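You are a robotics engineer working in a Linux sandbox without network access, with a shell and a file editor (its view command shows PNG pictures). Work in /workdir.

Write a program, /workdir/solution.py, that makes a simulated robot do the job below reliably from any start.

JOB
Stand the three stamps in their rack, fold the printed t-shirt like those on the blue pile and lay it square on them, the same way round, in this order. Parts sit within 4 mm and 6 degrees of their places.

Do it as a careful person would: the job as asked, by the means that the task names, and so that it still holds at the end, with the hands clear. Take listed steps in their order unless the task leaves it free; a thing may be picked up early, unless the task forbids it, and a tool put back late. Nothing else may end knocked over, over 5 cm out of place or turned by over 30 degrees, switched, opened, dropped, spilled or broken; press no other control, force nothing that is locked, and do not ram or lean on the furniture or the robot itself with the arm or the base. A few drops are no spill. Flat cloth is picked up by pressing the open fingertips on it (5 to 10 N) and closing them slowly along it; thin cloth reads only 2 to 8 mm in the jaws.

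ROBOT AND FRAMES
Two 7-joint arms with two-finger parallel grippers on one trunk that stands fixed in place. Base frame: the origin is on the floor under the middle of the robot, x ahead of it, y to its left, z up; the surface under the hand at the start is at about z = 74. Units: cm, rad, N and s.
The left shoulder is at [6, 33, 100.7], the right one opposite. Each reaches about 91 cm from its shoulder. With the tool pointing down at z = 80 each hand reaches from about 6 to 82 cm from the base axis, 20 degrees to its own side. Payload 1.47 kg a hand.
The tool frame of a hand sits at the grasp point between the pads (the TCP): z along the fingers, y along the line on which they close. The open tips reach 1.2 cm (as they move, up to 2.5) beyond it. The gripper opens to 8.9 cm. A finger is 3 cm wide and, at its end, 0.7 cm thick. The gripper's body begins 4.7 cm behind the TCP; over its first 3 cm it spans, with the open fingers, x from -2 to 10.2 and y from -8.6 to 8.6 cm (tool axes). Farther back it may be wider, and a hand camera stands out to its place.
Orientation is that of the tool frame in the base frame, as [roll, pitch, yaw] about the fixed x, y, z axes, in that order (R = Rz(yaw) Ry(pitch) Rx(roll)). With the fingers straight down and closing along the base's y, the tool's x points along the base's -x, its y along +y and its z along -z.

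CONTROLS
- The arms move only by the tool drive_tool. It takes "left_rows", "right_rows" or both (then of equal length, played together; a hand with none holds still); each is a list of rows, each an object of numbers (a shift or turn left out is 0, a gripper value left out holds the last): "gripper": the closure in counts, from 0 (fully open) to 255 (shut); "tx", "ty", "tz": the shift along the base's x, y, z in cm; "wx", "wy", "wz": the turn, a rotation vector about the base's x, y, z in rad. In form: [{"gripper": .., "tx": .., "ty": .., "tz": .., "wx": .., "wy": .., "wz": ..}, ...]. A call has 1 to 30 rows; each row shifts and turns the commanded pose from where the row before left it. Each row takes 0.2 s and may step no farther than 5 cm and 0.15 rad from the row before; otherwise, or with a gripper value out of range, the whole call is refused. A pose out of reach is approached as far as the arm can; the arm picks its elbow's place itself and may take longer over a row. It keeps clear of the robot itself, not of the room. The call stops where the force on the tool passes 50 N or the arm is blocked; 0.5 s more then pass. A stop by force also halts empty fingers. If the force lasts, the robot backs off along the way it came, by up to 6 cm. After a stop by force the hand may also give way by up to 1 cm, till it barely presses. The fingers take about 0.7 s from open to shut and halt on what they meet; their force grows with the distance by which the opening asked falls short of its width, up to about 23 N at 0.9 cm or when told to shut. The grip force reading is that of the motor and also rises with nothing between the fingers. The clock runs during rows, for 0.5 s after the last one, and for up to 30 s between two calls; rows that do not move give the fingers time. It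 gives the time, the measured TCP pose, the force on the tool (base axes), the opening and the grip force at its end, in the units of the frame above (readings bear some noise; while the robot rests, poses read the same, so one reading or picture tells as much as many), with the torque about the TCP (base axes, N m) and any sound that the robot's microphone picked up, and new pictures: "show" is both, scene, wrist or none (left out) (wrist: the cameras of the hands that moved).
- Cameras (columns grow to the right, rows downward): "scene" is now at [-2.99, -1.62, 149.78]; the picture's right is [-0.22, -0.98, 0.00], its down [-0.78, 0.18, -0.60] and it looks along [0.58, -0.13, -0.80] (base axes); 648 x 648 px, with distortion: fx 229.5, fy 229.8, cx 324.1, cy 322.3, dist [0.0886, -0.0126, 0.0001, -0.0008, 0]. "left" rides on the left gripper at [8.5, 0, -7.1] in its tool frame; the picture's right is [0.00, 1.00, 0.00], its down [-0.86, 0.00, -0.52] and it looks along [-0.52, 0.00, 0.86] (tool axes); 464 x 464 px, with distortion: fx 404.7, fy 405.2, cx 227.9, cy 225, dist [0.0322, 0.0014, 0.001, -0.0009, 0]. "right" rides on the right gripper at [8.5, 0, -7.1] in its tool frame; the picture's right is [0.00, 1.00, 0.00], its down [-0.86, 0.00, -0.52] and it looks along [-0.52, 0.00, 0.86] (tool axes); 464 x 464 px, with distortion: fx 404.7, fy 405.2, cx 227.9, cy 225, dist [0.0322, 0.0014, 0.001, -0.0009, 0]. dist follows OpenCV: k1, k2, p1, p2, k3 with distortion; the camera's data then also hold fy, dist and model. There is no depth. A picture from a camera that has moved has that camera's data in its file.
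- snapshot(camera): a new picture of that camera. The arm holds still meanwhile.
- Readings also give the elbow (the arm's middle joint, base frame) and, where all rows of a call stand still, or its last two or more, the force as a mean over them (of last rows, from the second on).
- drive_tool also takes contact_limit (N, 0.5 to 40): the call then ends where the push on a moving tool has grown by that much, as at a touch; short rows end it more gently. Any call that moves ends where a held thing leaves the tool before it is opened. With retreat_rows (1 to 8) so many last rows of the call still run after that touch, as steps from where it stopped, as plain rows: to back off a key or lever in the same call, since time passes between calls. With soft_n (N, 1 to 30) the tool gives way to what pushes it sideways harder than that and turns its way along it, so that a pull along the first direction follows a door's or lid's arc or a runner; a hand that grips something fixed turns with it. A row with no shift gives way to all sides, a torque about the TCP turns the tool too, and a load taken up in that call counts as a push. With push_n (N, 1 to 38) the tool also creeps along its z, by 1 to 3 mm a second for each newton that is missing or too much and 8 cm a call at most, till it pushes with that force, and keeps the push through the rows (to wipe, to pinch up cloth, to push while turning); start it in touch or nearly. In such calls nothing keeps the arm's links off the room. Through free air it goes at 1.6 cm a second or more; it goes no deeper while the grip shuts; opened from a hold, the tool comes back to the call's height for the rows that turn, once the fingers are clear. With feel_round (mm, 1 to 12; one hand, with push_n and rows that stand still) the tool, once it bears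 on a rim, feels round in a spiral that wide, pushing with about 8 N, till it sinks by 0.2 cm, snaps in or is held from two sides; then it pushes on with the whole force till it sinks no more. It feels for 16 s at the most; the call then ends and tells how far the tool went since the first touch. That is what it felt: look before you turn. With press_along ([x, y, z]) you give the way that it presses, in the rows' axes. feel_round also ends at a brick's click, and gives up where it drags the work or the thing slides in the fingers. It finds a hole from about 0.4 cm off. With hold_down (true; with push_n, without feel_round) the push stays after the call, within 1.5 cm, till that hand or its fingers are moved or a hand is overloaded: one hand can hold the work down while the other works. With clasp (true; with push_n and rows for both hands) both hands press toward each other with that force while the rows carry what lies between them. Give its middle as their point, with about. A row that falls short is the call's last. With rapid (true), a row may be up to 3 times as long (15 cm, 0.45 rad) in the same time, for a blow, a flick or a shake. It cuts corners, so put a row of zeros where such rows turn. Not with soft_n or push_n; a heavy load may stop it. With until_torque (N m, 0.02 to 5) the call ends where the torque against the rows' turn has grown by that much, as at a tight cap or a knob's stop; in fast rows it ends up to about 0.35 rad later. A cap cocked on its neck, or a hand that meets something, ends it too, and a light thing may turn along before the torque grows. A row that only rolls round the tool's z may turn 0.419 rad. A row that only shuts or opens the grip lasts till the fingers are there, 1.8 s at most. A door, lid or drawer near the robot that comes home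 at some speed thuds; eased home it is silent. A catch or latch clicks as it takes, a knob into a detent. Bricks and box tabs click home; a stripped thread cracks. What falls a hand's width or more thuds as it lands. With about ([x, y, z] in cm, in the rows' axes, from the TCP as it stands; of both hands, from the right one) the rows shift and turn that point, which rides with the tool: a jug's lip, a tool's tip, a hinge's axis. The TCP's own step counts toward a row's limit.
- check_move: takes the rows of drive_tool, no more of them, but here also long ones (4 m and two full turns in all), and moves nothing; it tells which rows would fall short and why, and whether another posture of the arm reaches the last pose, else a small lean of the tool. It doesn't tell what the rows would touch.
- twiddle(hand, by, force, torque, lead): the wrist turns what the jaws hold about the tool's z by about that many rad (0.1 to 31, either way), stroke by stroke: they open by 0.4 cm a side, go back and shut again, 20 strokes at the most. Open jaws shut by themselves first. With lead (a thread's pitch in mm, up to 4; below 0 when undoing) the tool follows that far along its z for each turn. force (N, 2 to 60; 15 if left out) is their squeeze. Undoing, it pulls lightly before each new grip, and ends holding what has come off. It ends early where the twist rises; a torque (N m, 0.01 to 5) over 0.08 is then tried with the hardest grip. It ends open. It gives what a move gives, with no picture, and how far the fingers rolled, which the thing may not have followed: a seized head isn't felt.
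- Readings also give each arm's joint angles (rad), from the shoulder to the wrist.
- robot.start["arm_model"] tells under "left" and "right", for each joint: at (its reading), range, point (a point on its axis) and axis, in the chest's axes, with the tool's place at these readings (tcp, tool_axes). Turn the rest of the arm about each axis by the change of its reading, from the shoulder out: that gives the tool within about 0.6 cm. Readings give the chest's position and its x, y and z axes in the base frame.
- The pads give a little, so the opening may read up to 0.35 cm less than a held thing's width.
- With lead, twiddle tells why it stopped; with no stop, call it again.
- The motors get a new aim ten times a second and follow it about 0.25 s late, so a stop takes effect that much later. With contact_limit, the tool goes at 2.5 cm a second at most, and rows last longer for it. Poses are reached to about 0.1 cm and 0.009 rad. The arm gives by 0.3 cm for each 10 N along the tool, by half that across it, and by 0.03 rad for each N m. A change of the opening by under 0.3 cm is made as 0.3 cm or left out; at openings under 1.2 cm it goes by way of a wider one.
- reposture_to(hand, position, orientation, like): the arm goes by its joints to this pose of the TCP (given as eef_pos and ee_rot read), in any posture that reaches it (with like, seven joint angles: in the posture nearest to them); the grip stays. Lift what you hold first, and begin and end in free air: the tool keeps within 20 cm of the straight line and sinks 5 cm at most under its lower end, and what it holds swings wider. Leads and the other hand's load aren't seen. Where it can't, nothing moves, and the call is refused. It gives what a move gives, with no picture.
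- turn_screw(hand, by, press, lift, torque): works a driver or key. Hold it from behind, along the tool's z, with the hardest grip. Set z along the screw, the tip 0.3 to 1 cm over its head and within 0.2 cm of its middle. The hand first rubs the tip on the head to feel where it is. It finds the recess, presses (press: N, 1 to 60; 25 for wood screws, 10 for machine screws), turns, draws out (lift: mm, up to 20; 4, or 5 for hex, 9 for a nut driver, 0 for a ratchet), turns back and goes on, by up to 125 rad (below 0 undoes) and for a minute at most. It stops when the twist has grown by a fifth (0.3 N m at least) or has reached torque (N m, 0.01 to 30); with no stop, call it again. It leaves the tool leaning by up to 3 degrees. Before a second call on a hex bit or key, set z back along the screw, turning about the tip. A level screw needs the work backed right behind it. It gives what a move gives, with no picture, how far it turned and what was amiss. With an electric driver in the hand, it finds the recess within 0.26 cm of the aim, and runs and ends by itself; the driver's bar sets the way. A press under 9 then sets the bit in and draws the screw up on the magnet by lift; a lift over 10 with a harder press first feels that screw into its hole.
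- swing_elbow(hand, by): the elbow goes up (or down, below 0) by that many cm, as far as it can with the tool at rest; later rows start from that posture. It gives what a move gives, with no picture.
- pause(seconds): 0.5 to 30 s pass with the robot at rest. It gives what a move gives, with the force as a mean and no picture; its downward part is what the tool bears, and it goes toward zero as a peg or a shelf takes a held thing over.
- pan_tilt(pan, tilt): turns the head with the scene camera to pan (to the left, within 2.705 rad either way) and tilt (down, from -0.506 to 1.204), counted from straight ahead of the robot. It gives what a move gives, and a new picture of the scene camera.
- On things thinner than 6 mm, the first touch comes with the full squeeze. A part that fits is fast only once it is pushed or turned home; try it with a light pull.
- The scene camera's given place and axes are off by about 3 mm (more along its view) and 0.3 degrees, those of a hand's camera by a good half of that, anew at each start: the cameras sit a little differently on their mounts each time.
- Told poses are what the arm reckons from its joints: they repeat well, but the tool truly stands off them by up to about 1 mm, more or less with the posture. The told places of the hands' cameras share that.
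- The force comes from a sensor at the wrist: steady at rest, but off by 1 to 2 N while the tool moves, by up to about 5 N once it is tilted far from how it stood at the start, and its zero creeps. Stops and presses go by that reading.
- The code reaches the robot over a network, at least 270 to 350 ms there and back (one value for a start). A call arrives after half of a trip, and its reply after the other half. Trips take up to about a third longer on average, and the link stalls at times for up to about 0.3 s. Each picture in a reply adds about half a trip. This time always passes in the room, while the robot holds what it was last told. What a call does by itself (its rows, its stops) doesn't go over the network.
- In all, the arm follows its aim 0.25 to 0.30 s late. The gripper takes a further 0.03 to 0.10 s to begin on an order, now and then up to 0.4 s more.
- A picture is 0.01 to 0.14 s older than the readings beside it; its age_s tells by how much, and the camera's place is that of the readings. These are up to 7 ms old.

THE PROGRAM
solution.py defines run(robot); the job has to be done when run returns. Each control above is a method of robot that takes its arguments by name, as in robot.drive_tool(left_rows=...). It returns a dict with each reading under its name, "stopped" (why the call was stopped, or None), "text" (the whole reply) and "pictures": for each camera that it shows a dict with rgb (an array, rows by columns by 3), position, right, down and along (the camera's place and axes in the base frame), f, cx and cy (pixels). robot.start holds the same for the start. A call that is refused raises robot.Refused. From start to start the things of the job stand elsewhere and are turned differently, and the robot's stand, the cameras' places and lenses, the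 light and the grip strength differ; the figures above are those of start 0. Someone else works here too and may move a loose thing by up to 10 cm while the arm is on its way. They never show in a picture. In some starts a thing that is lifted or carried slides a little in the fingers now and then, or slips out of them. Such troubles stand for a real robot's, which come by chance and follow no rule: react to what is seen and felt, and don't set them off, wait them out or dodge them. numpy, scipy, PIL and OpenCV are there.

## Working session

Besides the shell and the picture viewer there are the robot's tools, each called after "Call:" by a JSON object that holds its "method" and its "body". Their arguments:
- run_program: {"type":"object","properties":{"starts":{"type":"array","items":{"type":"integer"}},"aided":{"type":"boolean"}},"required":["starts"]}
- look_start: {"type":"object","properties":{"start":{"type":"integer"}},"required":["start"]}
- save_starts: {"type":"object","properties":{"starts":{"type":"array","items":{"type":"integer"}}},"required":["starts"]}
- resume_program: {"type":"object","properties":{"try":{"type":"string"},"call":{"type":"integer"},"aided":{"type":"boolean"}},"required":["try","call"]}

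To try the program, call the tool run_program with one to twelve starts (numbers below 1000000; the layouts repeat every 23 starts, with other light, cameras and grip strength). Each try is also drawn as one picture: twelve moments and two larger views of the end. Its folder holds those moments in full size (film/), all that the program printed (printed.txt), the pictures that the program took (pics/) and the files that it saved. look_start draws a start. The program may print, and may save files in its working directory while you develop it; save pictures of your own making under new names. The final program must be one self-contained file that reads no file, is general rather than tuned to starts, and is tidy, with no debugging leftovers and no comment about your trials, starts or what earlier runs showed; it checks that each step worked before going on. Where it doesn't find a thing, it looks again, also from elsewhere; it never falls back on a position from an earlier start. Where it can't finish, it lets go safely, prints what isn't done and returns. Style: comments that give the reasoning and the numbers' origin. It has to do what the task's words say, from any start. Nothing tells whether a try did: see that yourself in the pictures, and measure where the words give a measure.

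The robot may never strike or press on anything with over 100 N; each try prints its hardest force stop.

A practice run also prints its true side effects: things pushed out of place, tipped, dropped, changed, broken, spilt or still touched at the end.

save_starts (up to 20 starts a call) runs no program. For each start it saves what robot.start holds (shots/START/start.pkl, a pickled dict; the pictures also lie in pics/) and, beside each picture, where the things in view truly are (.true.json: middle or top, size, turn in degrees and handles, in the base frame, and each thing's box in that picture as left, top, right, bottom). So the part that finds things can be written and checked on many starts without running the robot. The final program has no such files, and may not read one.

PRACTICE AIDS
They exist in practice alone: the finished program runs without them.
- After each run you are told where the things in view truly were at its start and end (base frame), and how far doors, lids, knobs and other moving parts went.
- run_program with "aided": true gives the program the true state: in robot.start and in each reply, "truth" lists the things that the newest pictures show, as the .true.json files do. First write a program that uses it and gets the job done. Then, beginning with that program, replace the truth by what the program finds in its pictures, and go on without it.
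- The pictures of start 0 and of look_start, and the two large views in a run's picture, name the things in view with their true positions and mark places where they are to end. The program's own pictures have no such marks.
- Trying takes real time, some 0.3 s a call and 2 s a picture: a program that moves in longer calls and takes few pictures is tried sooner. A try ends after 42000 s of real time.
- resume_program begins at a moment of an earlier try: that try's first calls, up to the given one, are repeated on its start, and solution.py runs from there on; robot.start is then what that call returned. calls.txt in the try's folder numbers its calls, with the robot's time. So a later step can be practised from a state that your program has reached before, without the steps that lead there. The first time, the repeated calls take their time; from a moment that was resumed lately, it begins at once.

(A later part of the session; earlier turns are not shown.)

```bash
cd /workdir/dev; cat p1_base.py; cat harness.py; cat e5.py
```

```text
"""Stand three stamps in their rack, then fold the t-shirt and lay it on its pile.

Lengths are in cm, angles in degrees and forces in N, all in the robot's base frame.
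"""
from collections import namedtuple
from functools import cached_property
from itertools import product

import cv2
import numpy as np
from scipy import ndimage
from scipy.interpolate import CubicHermiteSpline
from scipy.spatial.transform import Rotation

# ------------------------------------------------------------------------------ robot

HANDS = ("left", "right")
TABLE = 74.0
TABLE_WIDTH = 140.0
SHOULDER = {"left": np.array([6, 33, 100.7]), "right": np.array([6, -33, 100.7])}
MIRROR = {"left": -1, "right": 1}  # the arms' joints count in mirrored senses
FULL_OPENING = 8.9
CAMERA_ON_TOOL = np.array([8.5, 0, -7.1])
CAMERA_SLANT = 31.0  # between a hand camera's view and the fingers

# From the arm model: the wrist's middle lies 24.7 cm behind the TCP and 7.6 cm off the
# tool's axis, and upper arm and forearm add up to 64.9 cm, of which 2 are kept in hand.
WRIST_BEHIND, WRIST_ASIDE, MAX_STRETCH = 24.7, 7.6, 62.9

# High and to the side, where a hand hides nothing on the table from the head camera.
PARKED = {"left": ((36, 36, 116), 90), "right": ((36, -48, 116), -90)}


class Trouble(Exception):
    """A step failed and could not be put right."""


# One corner of a hand's path. The hand gets there in rows of at most `step` cm, while its
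# fingers go to `opening` (None: they stay).
Waypoint = namedtuple("Waypoint", "pos rot opening step", defaults=(None, 4.5))


def spin(vector):
    """The rotation matrix of a rotation vector."""
    return Rotation.from_rotvec(vector, degrees=True).as_matrix()


def wrap(angle, period=360):
    """The angle of least size that equals `angle` up to whole periods."""
    return (angle + period / 2) % period - period / 2


def bearing(vector):
    return np.degrees(np.arctan2(vector[1], vector[0]))


def tool(yaw, lean=0.0):
    """Fingers down, the camera looking towards `yaw`; `lean` swings the tips that way."""
    return spin([0, 0, yaw]) @ spin([0, -lean, 0]) @ np.diag([-1.0, 1.0, -1.0])


def tip_length(opening):
    """How far the tips reach beyond the TCP (the fingers swing on links as they shut)."""
    return np.interp(opening, [0, 4.4, 7.0, FULL_OPENING], [2.4, 2.35, 1.75, 1.2])


def tips_at(point, rot, opening=0.0, step=4.5):
    """The waypoint that brings the middle between the fingertips to `point`."""
    return Waypoint(np.asarray(point) - tip_length(opening) * rot[:, 2], rot, opening, step)


def raised(way, height, step=4.5):
    return way._replace(pos=way.pos + np.array([0, 0, height]), step=step)


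def stretch(hand, way):
    """The least distance from shoulder to wrist that a pose needs."""
    arm = way.pos - WRIST_BEHIND * way.rot[:, 2] - SHOULDER[hand]
    along = arm @ way.rot[:, 2]
    return np.hypot(along, np.linalg.norm(arm - along * way.rot[:, 2]) - WRIST_ASIDE)


def drawn_in(hand, way):
    """A waypoint in free air, moved level towards the shoulder until it is in easy reach."""
    inward = (SHOULDER[hand] - way.pos) * (1, 1, 0)
    excess = max(0.0, stretch(hand, way) - MAX_STRETCH + 1)
    return way._replace(pos=way.pos + 1.2 * excess * inward / np.linalg.norm(inward))


def wrist_roll(hand, way):
    """The last joint's angle with the elbow up. It ends at 175 either way, which is where
    the hand camera faces the shoulder."""
    yaw = bearing(way.rot[:, 1]) - 90
    return wrap(MIRROR[hand] * (bearing(way.pos - SHOULDER[hand]) - yaw) - 180)


class Place(namedtuple("Place", "x y z yaw")):
    """Where a thing stands: the origin of its own axes and its turn about the vertical."""

    @property
    def pos(self):
        return np.array(self[:3], float)

    def to_base(self, points):
        return np.asarray(points, float) @ spin([0, 0, self.yaw]).T + self.pos

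    def to_own(self, points):
        return (np.asarray(points, float) - self.pos) @ spin([0, 0, self.yaw])

    def shifted(self, by):
        return Place(*(self.pos + by), self.yaw)


class Arms:
    """Moves the hands through waypoints and keeps the latest readings."""

    def __init__(self, robot):
        self.robot = robot
        self.reading = robot.start
        self.table_colour = {name: Picture(data).table_colour()
                             for name, data in robot.start["pictures"].items()}

    def pose(self, hand):
        rot = Rotation.from_euler("xyz", self.reading[hand + "_ee_rot"]).as_matrix()
        return Waypoint(np.array(self.reading[hand + "_eef_pos"]), rot)

    def opening(self, hand):
        return self.reading[hand + "_gripper_width"]

    def picture(self, camera):
        """The picture that came with the last move if it is unused, else a new one."""
        data = self.reading.get("pictures", {}).pop(camera, None)
        if data is None:
            data = self.robot.snapshot(camera=camera)["pictures"][camera]
        picture = Picture(data, self.table_colour[camera])
        if camera in HANDS:
            picture.hide_fingers(self.pose(camera), self.opening(camera))
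        return picture

    def rows(self, paths, split=True):
        """Rows that take each hand from where it is through its path, all in step."""
        rows = {hand + "_rows": [] for hand in paths}
        at = {hand: self.pose(hand) for hand in paths}
        for ways in zip(*paths.values()):
            legs, count = {}, 1
            for hand, way in zip(paths, ways):
                shift = way.pos - at[hand].pos
                turn = Rotation.from_matrix(way.rot @ at[hand].rot.T).as_rotvec()
                legs[hand], at[hand] = np.r_[shift, turn], way
                if split:  # a row may turn by 0.15 rad at most
                    need = max(np.linalg.norm(shift) / way.step, np.linalg.norm(turn) / 0.14)
                    count = max(count, int(np.ceil(need)))
            for hand, way in zip(paths, ways):
                row = dict(zip(("tx", "ty", "tz", "wx", "wy", "wz"),
                               (legs[hand] / count).tolist()))
                if way.opening is not None:
                    row["gripper"] = int(round(255 * (1 - way.opening / FULL_OPENING)))
                rows[hand + "_rows"] += [row] * count
        return rows

    def can_follow(self, paths):
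        reply = self.robot.check_move(**self.rows(paths, split=False))
        return "would fall short" not in reply["text"]

    def follow(self, paths, show=None, **options):
        """Drive along {hand: [waypoints]}. False if something stopped the move."""
        rows = self.rows(paths)
        count = len(next(iter(rows.values())))
        for first in range(0, count, 30):
            if show and first + 30 >= count:
                options["show"] = show
            part = {name: some[first:first + 30] for name, some in rows.items()}
            self.reading = self.robot.drive_tool(**part, **options)
            if self.reading["stopped"]:
                return False
        return True

    def move(self, hand, *ways, **options):
        return self.follow({hand: ways}, **options)

    def is_at(self, hand, way, within=0.6):
        now = self.pose(hand)
        turn = Rotation.from_matrix(way.rot @ now.rot.T).magnitude()
        return np.linalg.norm(way.pos - now.pos) < within and turn < 0.05

    def set_fingers(self, hands, opening, **options):
        self.follow({hand: [self.pose(hand)._replace(opening=opening)] * 2 for hand in hands},
                    **options)

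    def open_wide(self, hand):
        """Wide open, the fingers hide least from the hand's camera."""
        if self.opening(hand) < FULL_OPENING - 0.5:
            self.set_fingers([hand], FULL_OPENING)

    def swing(self, hand, way):
        """Go through free air by the joints, to the posture with the elbow up. That keeps
        the elbows off the wall and off each other, and the joints away from their ends.
        False if the pose is not reached."""
        like = [np.radians(MIRROR[hand] * bearing(way.pos - SHOULDER[hand])),
                0.3, 0.0, 1.7, 0.0, 1.2, np.radians(wrist_roll(hand, way))]
        try:
            self.reading = self.robot.reposture_to(
                hand=hand, position=[float(value) for value in way.pos],
                orientation=Rotation.from_matrix(way.rot).as_euler("xyz").tolist(),
                like=[float(angle) for angle in like])
        except self.robot.Refused:
            if not self.can_follow({hand: [way]}):
                return False
            self.move(hand, way)
        if way.opening is not None and abs(way.opening - self.opening(hand)) > 0.3:
            self.set_fingers([hand], way.opening)
        return self.is_at(hand, way)

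    def rise(self, hands, height):
        """Lift the hands to `height` over the table, where they are lower."""
        lacks = {hand: TABLE + height - self.pose(hand).pos[2] for hand in hands}
        paths = {hand: [raised(self.pose(hand), min(lack, 5)),
                        drawn_in(hand, raised(self.pose(hand), lack))]
                 for hand, lack in lacks.items() if lack > 1}
        if paths:
            self.follow(paths)

    def travel(self, hand, way):
        """A swing may sag by 5 cm, so it starts from a height where that hits nothing."""
        self.rise([hand], 16)
        if not self.swing(hand, way):
            raise Trouble(f"the {hand} hand cannot get to {np.round(way.pos)}")

    def park(self, hand):
        pos, yaw = PARKED[hand]
        way = Waypoint(np.array(pos, float), tool(yaw))
        if not self.is_at(hand, way):
            self.travel(hand, way)

    def look_down(self, hand, point, distance, yaw):
        """A hand picture of `point` from `distance` away: from straight above if the arm
        gets there, else from as little aslant towards the shoulder as it needs."""
        outward = bearing(point - SHOULDER[hand])
        for slant in range(0, 50, 5):
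            tilt = spin(spin([0, 0, outward]) @ [0, -slant, 0])
            rot = tilt @ tool(yaw, -CAMERA_SLANT)
            way = Waypoint(point + distance * tilt[:, 2] - rot @ CAMERA_ON_TOOL, rot)
            if stretch(hand, way) < MAX_STRETCH - 1:
                break
        self.travel(hand, way)
        return self.picture(hand)


# ---------------------------------------------------------------------------- pictures

def box_corners(half_x, half_y, low, high):
    return np.array(list(product((-half_x, half_x), (-half_y, half_y), (low, high))), float)


def fill_hull(image, pixels, value=1):
    """Paint the convex hull of some points, to a sixteenth of a pixel."""
    hull = cv2.convexHull(np.round(np.clip(pixels, -5000, 5000) * 16).astype(np.int32))
    cv2.fillConvexPoly(image, hull, value, shift=4)


def sample(image, pixels):
    """The image's values at (column, row) positions; 0 outside it."""
    return ndimage.map_coordinates(image, [pixels[..., 1], pixels[..., 0]], order=1)


class Picture:
    """A camera picture with its geometry.

    Colours are log ratios, taken against the bare table's in the same camera, so that
    neither shade nor colour cast matters. Against the table, wood is redder (red over green)
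    by 0.2 to 0.3 and the cloth bluer (blue over red) by 0.75; the limits lie halfway.
    """

    def __init__(self, data, table_colour=(0.0, 0.0)):
        self.origin = np.array(data["position"], float)
        self.axes = np.array([data["right"], data["down"], data["along"]], float)
        self.focal = np.array([data["f"], data.get("fy", data["f"])])
        self.centre = np.array([data["cx"], data["cy"]])
        self.distortion = data.get("dist", np.zeros(5))
        rgb = np.asarray(data["rgb"], np.float32)
        self.light = np.log(rgb.mean(axis=2) + 4)
        red, green, blue = cv2.split(np.log(cv2.GaussianBlur(rgb, (0, 0), 0.8) + 4))
        self.redness = red - green - table_colour[0]
        self.blueness = blue - red - table_colour[1]
        self.clear = np.ones(self.light.shape, np.float32)  # 0 where a finger is in the way

    def project(self, points):
        local = (np.asarray(points, float) - self.origin) @ self.axes.T
        depth = np.maximum(local[..., 2], 0.1)
        # The lens model bends back far outside the picture, so stop short of that.
        x, y = (np.clip(local[..., axis] / depth, -1.6, 1.6) for axis in (0, 1))
        k1, k2, p1, p2, k3 = self.distortion
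        r2 = x * x + y * y
        gain = 1 + r2 * (k1 + r2 * (k2 + r2 * k3))
        bent = np.stack([x * gain + 2 * p1 * x * y + p2 * (r2 + 2 * x * x),
                         y * gain + 2 * p2 * x * y + p1 * (r2 + 2 * y * y)], axis=-1)
        return bent * self.focal + self.centre

    def onto_level(self, points, z):
        """Where the lines of sight through `points` meet the level z."""
        rays = np.asarray(points, float) - self.origin
        return self.origin + rays * (z - self.origin[2]) / rays[..., 2:]

    def hide_fingers(self, pose, opening):
        """Mask each finger: 3 cm wide, 0.7 cm thick at its tip, thicker towards its links."""
        tip, inner = tip_length(opening), opening / 2 - 0.1
        sections = ((tip + 0.1, 1.4, 1.0), (tip - 1.2, 1.7, 1.6), (tip - 6.5, 2.0, 4.5))
        for side in (-1, 1):
            corners = [(x, side * y, z) for z, half, thick in sections
                       for x in (-half, half) for y in (inner, inner + thick)]
            fill_hull(self.clear, self.project(corners @ pose.rot.T + pose.pos), 0)

    @cached_property
    def slopes(self):
        """Slopes (across, down) of lightness and redness. The broad slopes are taken off,
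        because shadows have soft edges and things sharp ones."""
        return [[ndimage.gaussian_filter(image, 1.1, order=order)
                 - ndimage.gaussian_filter(image, 4.0, order=order) for order in ((0, 1), (1, 0))]
                for image in (self.light, 2 * self.redness)]

    def edge_strength(self, pixels, along):
        """From 0 to 1, for edges in the directions `along`. It levels off at steps of more
        than about a fifth, so that no single strong edge rules a fit."""
        power = sum((sample(across, pixels) * along[:, 1] - sample(down, pixels) * along[:, 0]) ** 2
                    for across, down in self.slopes)
        return power ** 0.75 / (power ** 0.75 + 0.045 ** 1.5)

    def table_colour(self):
        """Most of what is bright within the arms' reach is bare table."""
        plan = Plan(self, (65, -10, TABLE), 40, 1)
        light = plan.of(self.light)
        bright = plan.seen & (light > np.percentile(light[plan.seen], 90) - 0.3)
        return [np.median(plan.of(colour)[bright]) for colour in (self.redness, self.blueness)]


class Plan:
    """A picture redrawn as seen from above: a square of the level through `middle`, reaching
    `radius` to each side, with `scale` cells per cm. Columns run along x, rows along y."""

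    def __init__(self, picture, middle, radius, scale):
        self.picture, self.scale = picture, scale
        self.corner = np.asarray(middle, float) - (radius, radius, 0)
        cells = np.arange(int(2 * radius * scale) + 1)
        self.points = self.to_base(np.stack(np.meshgrid(cells, cells), axis=-1))
        self.pixels = picture.project(self.points)
        self.seen = self.of(picture.clear) > 0.99

    def of(self, image):
        return sample(image, self.pixels)

    def to_base(self, cells):
        flat = np.asarray(cells, float) / self.scale
        return self.corner + np.concatenate([flat, np.zeros_like(flat[..., :1])], axis=-1)

    def to_cells(self, points):
        """The cells behind `points`, as the camera sees them."""
        level = self.picture.onto_level(points, self.corner[2])
        return (level - self.corner)[..., :2] * self.scale

    def bare(self):
        """The table's own colour."""
        red, blue = (ndimage.median_filter(self.of(colour), 3)
                     for colour in (self.picture.redness, self.picture.blueness))
        return self.seen & (np.abs(red) < 0.05) & (np.abs(blue + 0.02) < 0.09)

    def wood(self):
        return self.seen & (self.of(self.picture.redness) > 0.12)

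    def cloth(self):
        return self.seen & (self.of(self.picture.blueness) > 0.36)

    def silhouette(self, place, shape):
        """The cells hidden by a thing. Its shape is a list of convex parts, given by corners."""
        image = np.zeros(self.seen.shape, np.uint8)
        for corners in shape:
            fill_hull(image, self.to_cells(place.to_base(corners)))
        return image > 0

    def grown(self, mask, by):
        """The mask widened by `by` cm all round."""
        return ndimage.distance_transform_edt(~mask) <= by * self.scale


class Table(namedtuple("Table", "front right left")):
    """The table's edges: x of the front one, y of the two sides."""

    def holds(self, points):
        x, y = points[..., 0], points[..., 1]
        return (x > self.front) & (y > self.right) & (y < self.left)


def find_table(picture):
    plan = Plan(picture, (60, -15, TABLE), 100, 2)
    labels, _ = ndimage.label(ndimage.binary_opening(plan.bare(), iterations=2))
    ahead = labels[np.linalg.norm(plan.points[..., :2] - (60, -15), axis=-1) < 45]
    if not ahead.any():
        return None
    x, y, _ = plan.points[labels == np.bincount(ahead[ahead > 0]).argmax()].T
    # The top's front face has the same colour; seen from the head it adds about 1.3 cm.
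    front = np.percentile(x[np.abs(y + 15) < 40], 0.3) + 1.3
    # The walls have much the table's colour. Only the front right corner shows against the
    # floor, so the left edge goes by the table's width.
    right = y[(x > front) & (x < front + 8)].min()
    return Table(front, right, right + TABLE_WIDTH)


import time as _time
_T0=_time.time()
import os as _os, builtins as _b
def print(*a):
    if _os.path.exists('harness.py'): return _b.print(*a)
    with open('log.txt','a') as f: _b.print(*a,file=f)
def _fmt(a):
    if isinstance(a,str): return a
    try: return str(np.round(np.array(a,float),2).tolist())
    except Exception: return str(a)
def note(*a): print('   #',*map(_fmt,a))
class Spy:
    def __init__(s,r): s._r=r; s.start=r.start; s.Refused=r.Refused; s.n=0; s.truth=r.start.get('truth'); s.log=[]
    def __getattr__(s,name):
        f=getattr(s._r,name)
        def g(**k):
            try: L=f(**k)
            except s.Refused as e:
                print('REFUSED',name,e,{a:_fmt(b) for a,b in k.items() if 'rows' not in a}); raise
            s.n+=1
            if L.get('truth'): s.truth=L['truth']
            hs=[h for h in HANDS if h+'_rows' in k or k.get('hand')==h]
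            extra=[l for l in L['text'].split('\n') if l.split(':')[0] not in s.start and 'joints allow' not in l and not l.startswith('pictures') and 'mean force' not in l and l!='taken']
            if 't' in L and 'left_eef_pos' in L:
                print(f"@{s.n} [{L['t']:.0f}|{_time.time()-_T0:.0f}] {name[:5]}",*[f"{h[0]}:{L[h+'_eef_pos']} F{L[h+'_wrist_force']} w{L[h+'_gripper_width']} e{np.round(L[h+'_elbow']).astype(int).tolist()} j{np.round(L[h+'_joint angles'],1).tolist()}" for h in hs],*list(L.get('pictures',{})),'|'.join(extra)[:230])
                s.state={a:b for a,b in L.items() if a not in('pictures','text','truth')}
            else: print(f"@{s.n} {name}",*list(L.get('pictures',{})),'|'.join(extra)[:230])
            for c,p in L.get('pictures',{}).items():
                s.log.append((s.n,c,np.round(p['position'],2).tolist(),getattr(s,'state',None),L.get('truth')))
                import pickle; pickle.dump(s.log,open('log.pkl','wb'))
            return L
        return g
def show_truth(arms):
    for t in arms.robot.truth or []:
        if t['name'].startswith('printed'): print('   T',t['centre'],t['top_z'],t['own_corners'],t['neck'],t['lies_open'],{k:v for k,v in t.items() if k not in('name','box','corners','centre','top_z','own_corners','neck','lies_open')})
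def side_views(arms,place,yaws=(90,180,270)):
    for y in yaws:
        try:
            rot=tool(place.yaw+y,12 if y!=180 else -8); aim=place.to_base((4,0,1)); view=rot@[-.52,0,.86]
            arms.travel('right',Waypoint(aim-34*view-rot@CAMERA_ON_TOOL,rot)); arms.picture('right')
        except Trouble as e: print(e)
def stereo(arms,place,d=35):
    try:
        arms.look_down('right',place.pos-(3,0,0),d,180); w=arms.pose('right'); print('STEREO',_fmt(place))
        for o in ((0,5,0),(0,-5,0),(-5,0,0)):
            v=w._replace(pos=w.pos+o); arms.move('right',v,v,v,show='wrist')
    except Trouble as e: print(e)
from scipy.spatial import cKDTree
DROPS=[]
def dev_drop(job,lifted,path):
    # development only: open the fingers in mid carry, to practise the recovery
    if sys._getframe(2).f_code.co_name!='insert' or not DROPS: return False
    d=DROPS.pop(0)
    if d is None: return False
    k,tilt,off=d
    ways=([lifted]+path)[:k+1]; w=ways[-1]; w=w._replace(pos=w.pos+off,rot=w.rot@spin(tilt))
    job.arms.move('left',*ways,w,w,w._replace(opening=8),w._replace(opening=8),w._replace(opening=8),ways[-1]._replace(opening=0)); print('DROPPED'); return True
import sys
KEY={0:43.52,1:49.49,2:37.87,3:38.39,4:41.78,5:48.23,6:40.93,7:38.34,8:38.06,9:38.92,10:43.95,11:56.43,12:44.73,13:43.8,14:43.85,15:45.48,16:40.04,17:39.12,18:36.74,19:44.02,20:47.98,21:41.05,22:38.94}
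NAMES='pinch top1 top2 mid end taper | H back flat hinset hpinch hlean hlow apart | edge px inset tpinch up lean other lean2 short slope sweep sweepz'.replace('|','').split()
VAR={
 0:(4.5,17,16,10,.5,1,   16.5,13,9,2.7,5.5,20,1.6,0,   's',-1.3,3.5,4.5,7,15,0,0,1.5,.1,1,2.8),
 2:(4.5,17,16,10,.5,1.5, 17,13,9,2.7,5.5,20,1.6,0,     's',-1.3,3.5,6,7,15,0,0,2,.1,1,2.8),
 3:(4.5,17,16,10,.5,1,   17,15,11,2.7,5,0,1.8,0,       's',-1.3,4.5,5,6.5,0,0,0,1.8,.1,1,2.8),
 4:(4.5,17,16,10,.5,1,   16.5,13,9,2.2,6.5,20,1.6,0,   's',1,3.2,4.5,7,15,0,0,1.5,.1,1,2.8),
 5:(5.5,16.5,15.5,10,.5,1, 16.5,13,9,3.3,5.5,20,1.6,0, 's',-3,3.2,4.5,7,15,0,0,1.5,.1,1,2.8),
 6:(4.5,17,15,10,0,1,    17.5,13,7,2.7,5.5,40,1.6,0,   's',-1.3,5.5,5,7,15,0,0,1.8,.1,1,2.8),
 12:(4.5,17,16,10,.5,1,  16.5,11,9,2.7,5.5,20,1.6,0,   's',-1.3,3.5,5,7,15,-15,0,1.5,.1,1,2.8),
 1:(4.5,17,16,10,.5,1,   16.5,13,9,2.7,5.5,20,1.6,0,   'c',0,1.2,5,7,15,0,0,1,.1,1,2.8),
 8:(4.5,17,16,10,.5,1.5, 17,13,9,2.7,5.5,20,1.6,0,     'c',0,1.2,5,9,35,0,0,1,.2,1,2.8),
 10:(4.5,17,16,10,.5,1,  17,15,11,2.7,5,0,1.8,0,       'c',0,3,4.5,7,15,0,0,1.5,.1,1,2.8),
 15:(4.5,17,16,10,.5,1,  16.5,13,9,2.2,6.5,20,1.6,0,   'c',35,2,7,8,20,0,0,1.5,.1,1,2.8),
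 16:(4.5,17,15,10,0,1,   17.5,13,7,2.7,5.5,40,1.6,0,   'c',15,.8,4,6,0,0,0,.8,.1,1,2.8),
}
def set_variant(start):
    n=min(KEY,key=lambda k:abs(KEY[k]-start['left_eef_pos'][0])); ShirtJob.V=dict(zip(NAMES,VAR.get(n,VAR[0])))
def run(robot):
    robot=Spy(robot)
    arms=Arms(robot)
    set_variant(robot.start)
    for h in HANDS: arms.park(h)
    arms.reading=robot.pan_tilt(pan=-0.15,tilt=0.93)
    table=find_table(arms.picture('scene')); note('table',table)
    sj=StampJob(arms,table)
    try: sj.run()
    except Trouble as e: print('TROUBLE',e)
    print('SHIRT')
    j=ShirtJob(arms,table,sj.rack)
    try: j.run()
    except Exception as e:
        import traceback; print(traceback.format_exc())
    side_views(arms,j.pile.shifted([-4,0,0]),(290,))
```

```bash
cd /workdir/dev; cat p3_see.py; ls ../runs | tail -30
```

```text
# ----------------------------------------------------------------------- seeing shirts

PRINT_RADIUS = 6.6


class Shirt:
    """A shirt's outline, folded or not, in its own axes: the origin is the middle of the print,
    x runs towards the collar and y across."""

    def __init__(self, plan, shape, print_middle):
        self.whole = not (plan.grown(shape, 0.5) & ~plan.seen).any()
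        self.area = shape.sum() / plan.scale ** 2
        self.middle = plan.points[shape].mean(axis=0)
        rim = plan.points[shape & ~ndimage.binary_erosion(shape)]
        self.place = Place(*print_middle, self.axis_of(rim - print_middle))
        self.points, self.rim = self.place.to_own(plan.points[shape]), self.place.to_own(rim)
        # The print lies in the collar's half of the whole length, but in the other one once folded.
        if self.size.max() < 33:
            self.point_collar(bearing(self.middle - print_middle))
        else:
            self.point_collar(bearing(print_middle - self.middle))

    @staticmethod
    def axis_of(rim):
        """Hem, seams and folds are straight and square to each other, so along the right axes
        the outline's points heap up at a few values."""
        def heaping(yaw):
            counts = [np.histogram(values, 800, (-40, 40))[0].astype(float)
                      for values in (rim @ spin([0, 0, yaw]))[:, :2].T]
            return np.sum(ndimage.gaussian_filter1d(counts, 4) ** 2)
        return max(np.arange(0, 90, 0.25), key=heaping)

    def point_collar(self, yaw):
        """Of the four ways that the axes may point, take the one nearest to `yaw`."""
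        turn = 90 * round((yaw - self.place.yaw) / 90)
        self.place = self.place._replace(yaw=wrap(self.place.yaw + turn))
        self.points, self.rim = (part @ spin([0, 0, turn]) for part in (self.points, self.rim))
        return self

    def span(self, axis, at, breadth=0.5):
        """Where the cloth begins and ends along an axis, at `at` on the other one."""
        values = self.points[np.abs(self.points[:, 1 - axis] - at) < breadth, axis]
        if not len(values):
            raise Trouble("the t-shirt does not have the shape that it should")
        return values.min(), values.max()

    @property
    def box(self):
        """The lowest and the highest x and y."""
        return self.points[:, :2].min(axis=0), self.points[:, :2].max(axis=0)

    @property
    def centre(self):
        """The middle of the box, with the shirt's yaw."""
        return Place(*self.place.to_base((*np.mean(self.box, axis=0), 0)), self.place.yaw)

    @property
    def size(self):
        return self.box[1] - self.box[0]


def find_shirts(picture, middle, radius, scale):
    """The blue shapes with a print on them that lie at the level of `middle`, largest first."""
    plan = Plan(picture, middle, radius, scale)
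    blue = plan.cloth()
    labels, count = ndimage.label(ndimage.binary_opening(blue))
    shirts = []
    for label in range(1, count + 1):
        shape = labels == label
        if shape.sum() < 150 * plan.scale ** 2:  # half the blue of a folded shirt
            continue
        # On a folded shirt the print reaches the fold, so it is no hole in the blue. Take the
        # disc within the blue's hull that holds least blue.
        hull = np.zeros(shape.shape, np.uint8)
        fill_hull(hull, np.argwhere(shape)[:, ::-1])
        dots = (hull > 0) & plan.seen & ~blue
        density = ndimage.gaussian_filter(dots.astype(float), PRINT_RADIUS / 2 * plan.scale)
        if density.max() < 0.45:  # the dots cover three quarters of the print
            continue
        middle = plan.points[np.unravel_index(density.argmax(), density.shape)]
        for _ in range(3):
            disc = np.linalg.norm(plan.points - middle, axis=-1) < PRINT_RADIUS + 1
            middle = plan.points[disc & dots].mean(axis=0)
        shirts.append(Shirt(plan, ndimage.binary_fill_holes(shape | (disc & (hull > 0))), middle))
    return sorted(shirts, key=lambda shirt: -shirt.area)
013_start3
013_start4
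013_start5
013_start6
013_start7
013_start9
014_start0
014_start1
014_start10
014_start11
014_start13
014_start14
014_start15
014_start16
014_start17
014_start19
014_start20
014_start7
015_start0
015_start1
015_start10
015_start12
015_start15
015_start16
015_start2
015_start3
015_start4
015_start5
015_start6
015_start8
```

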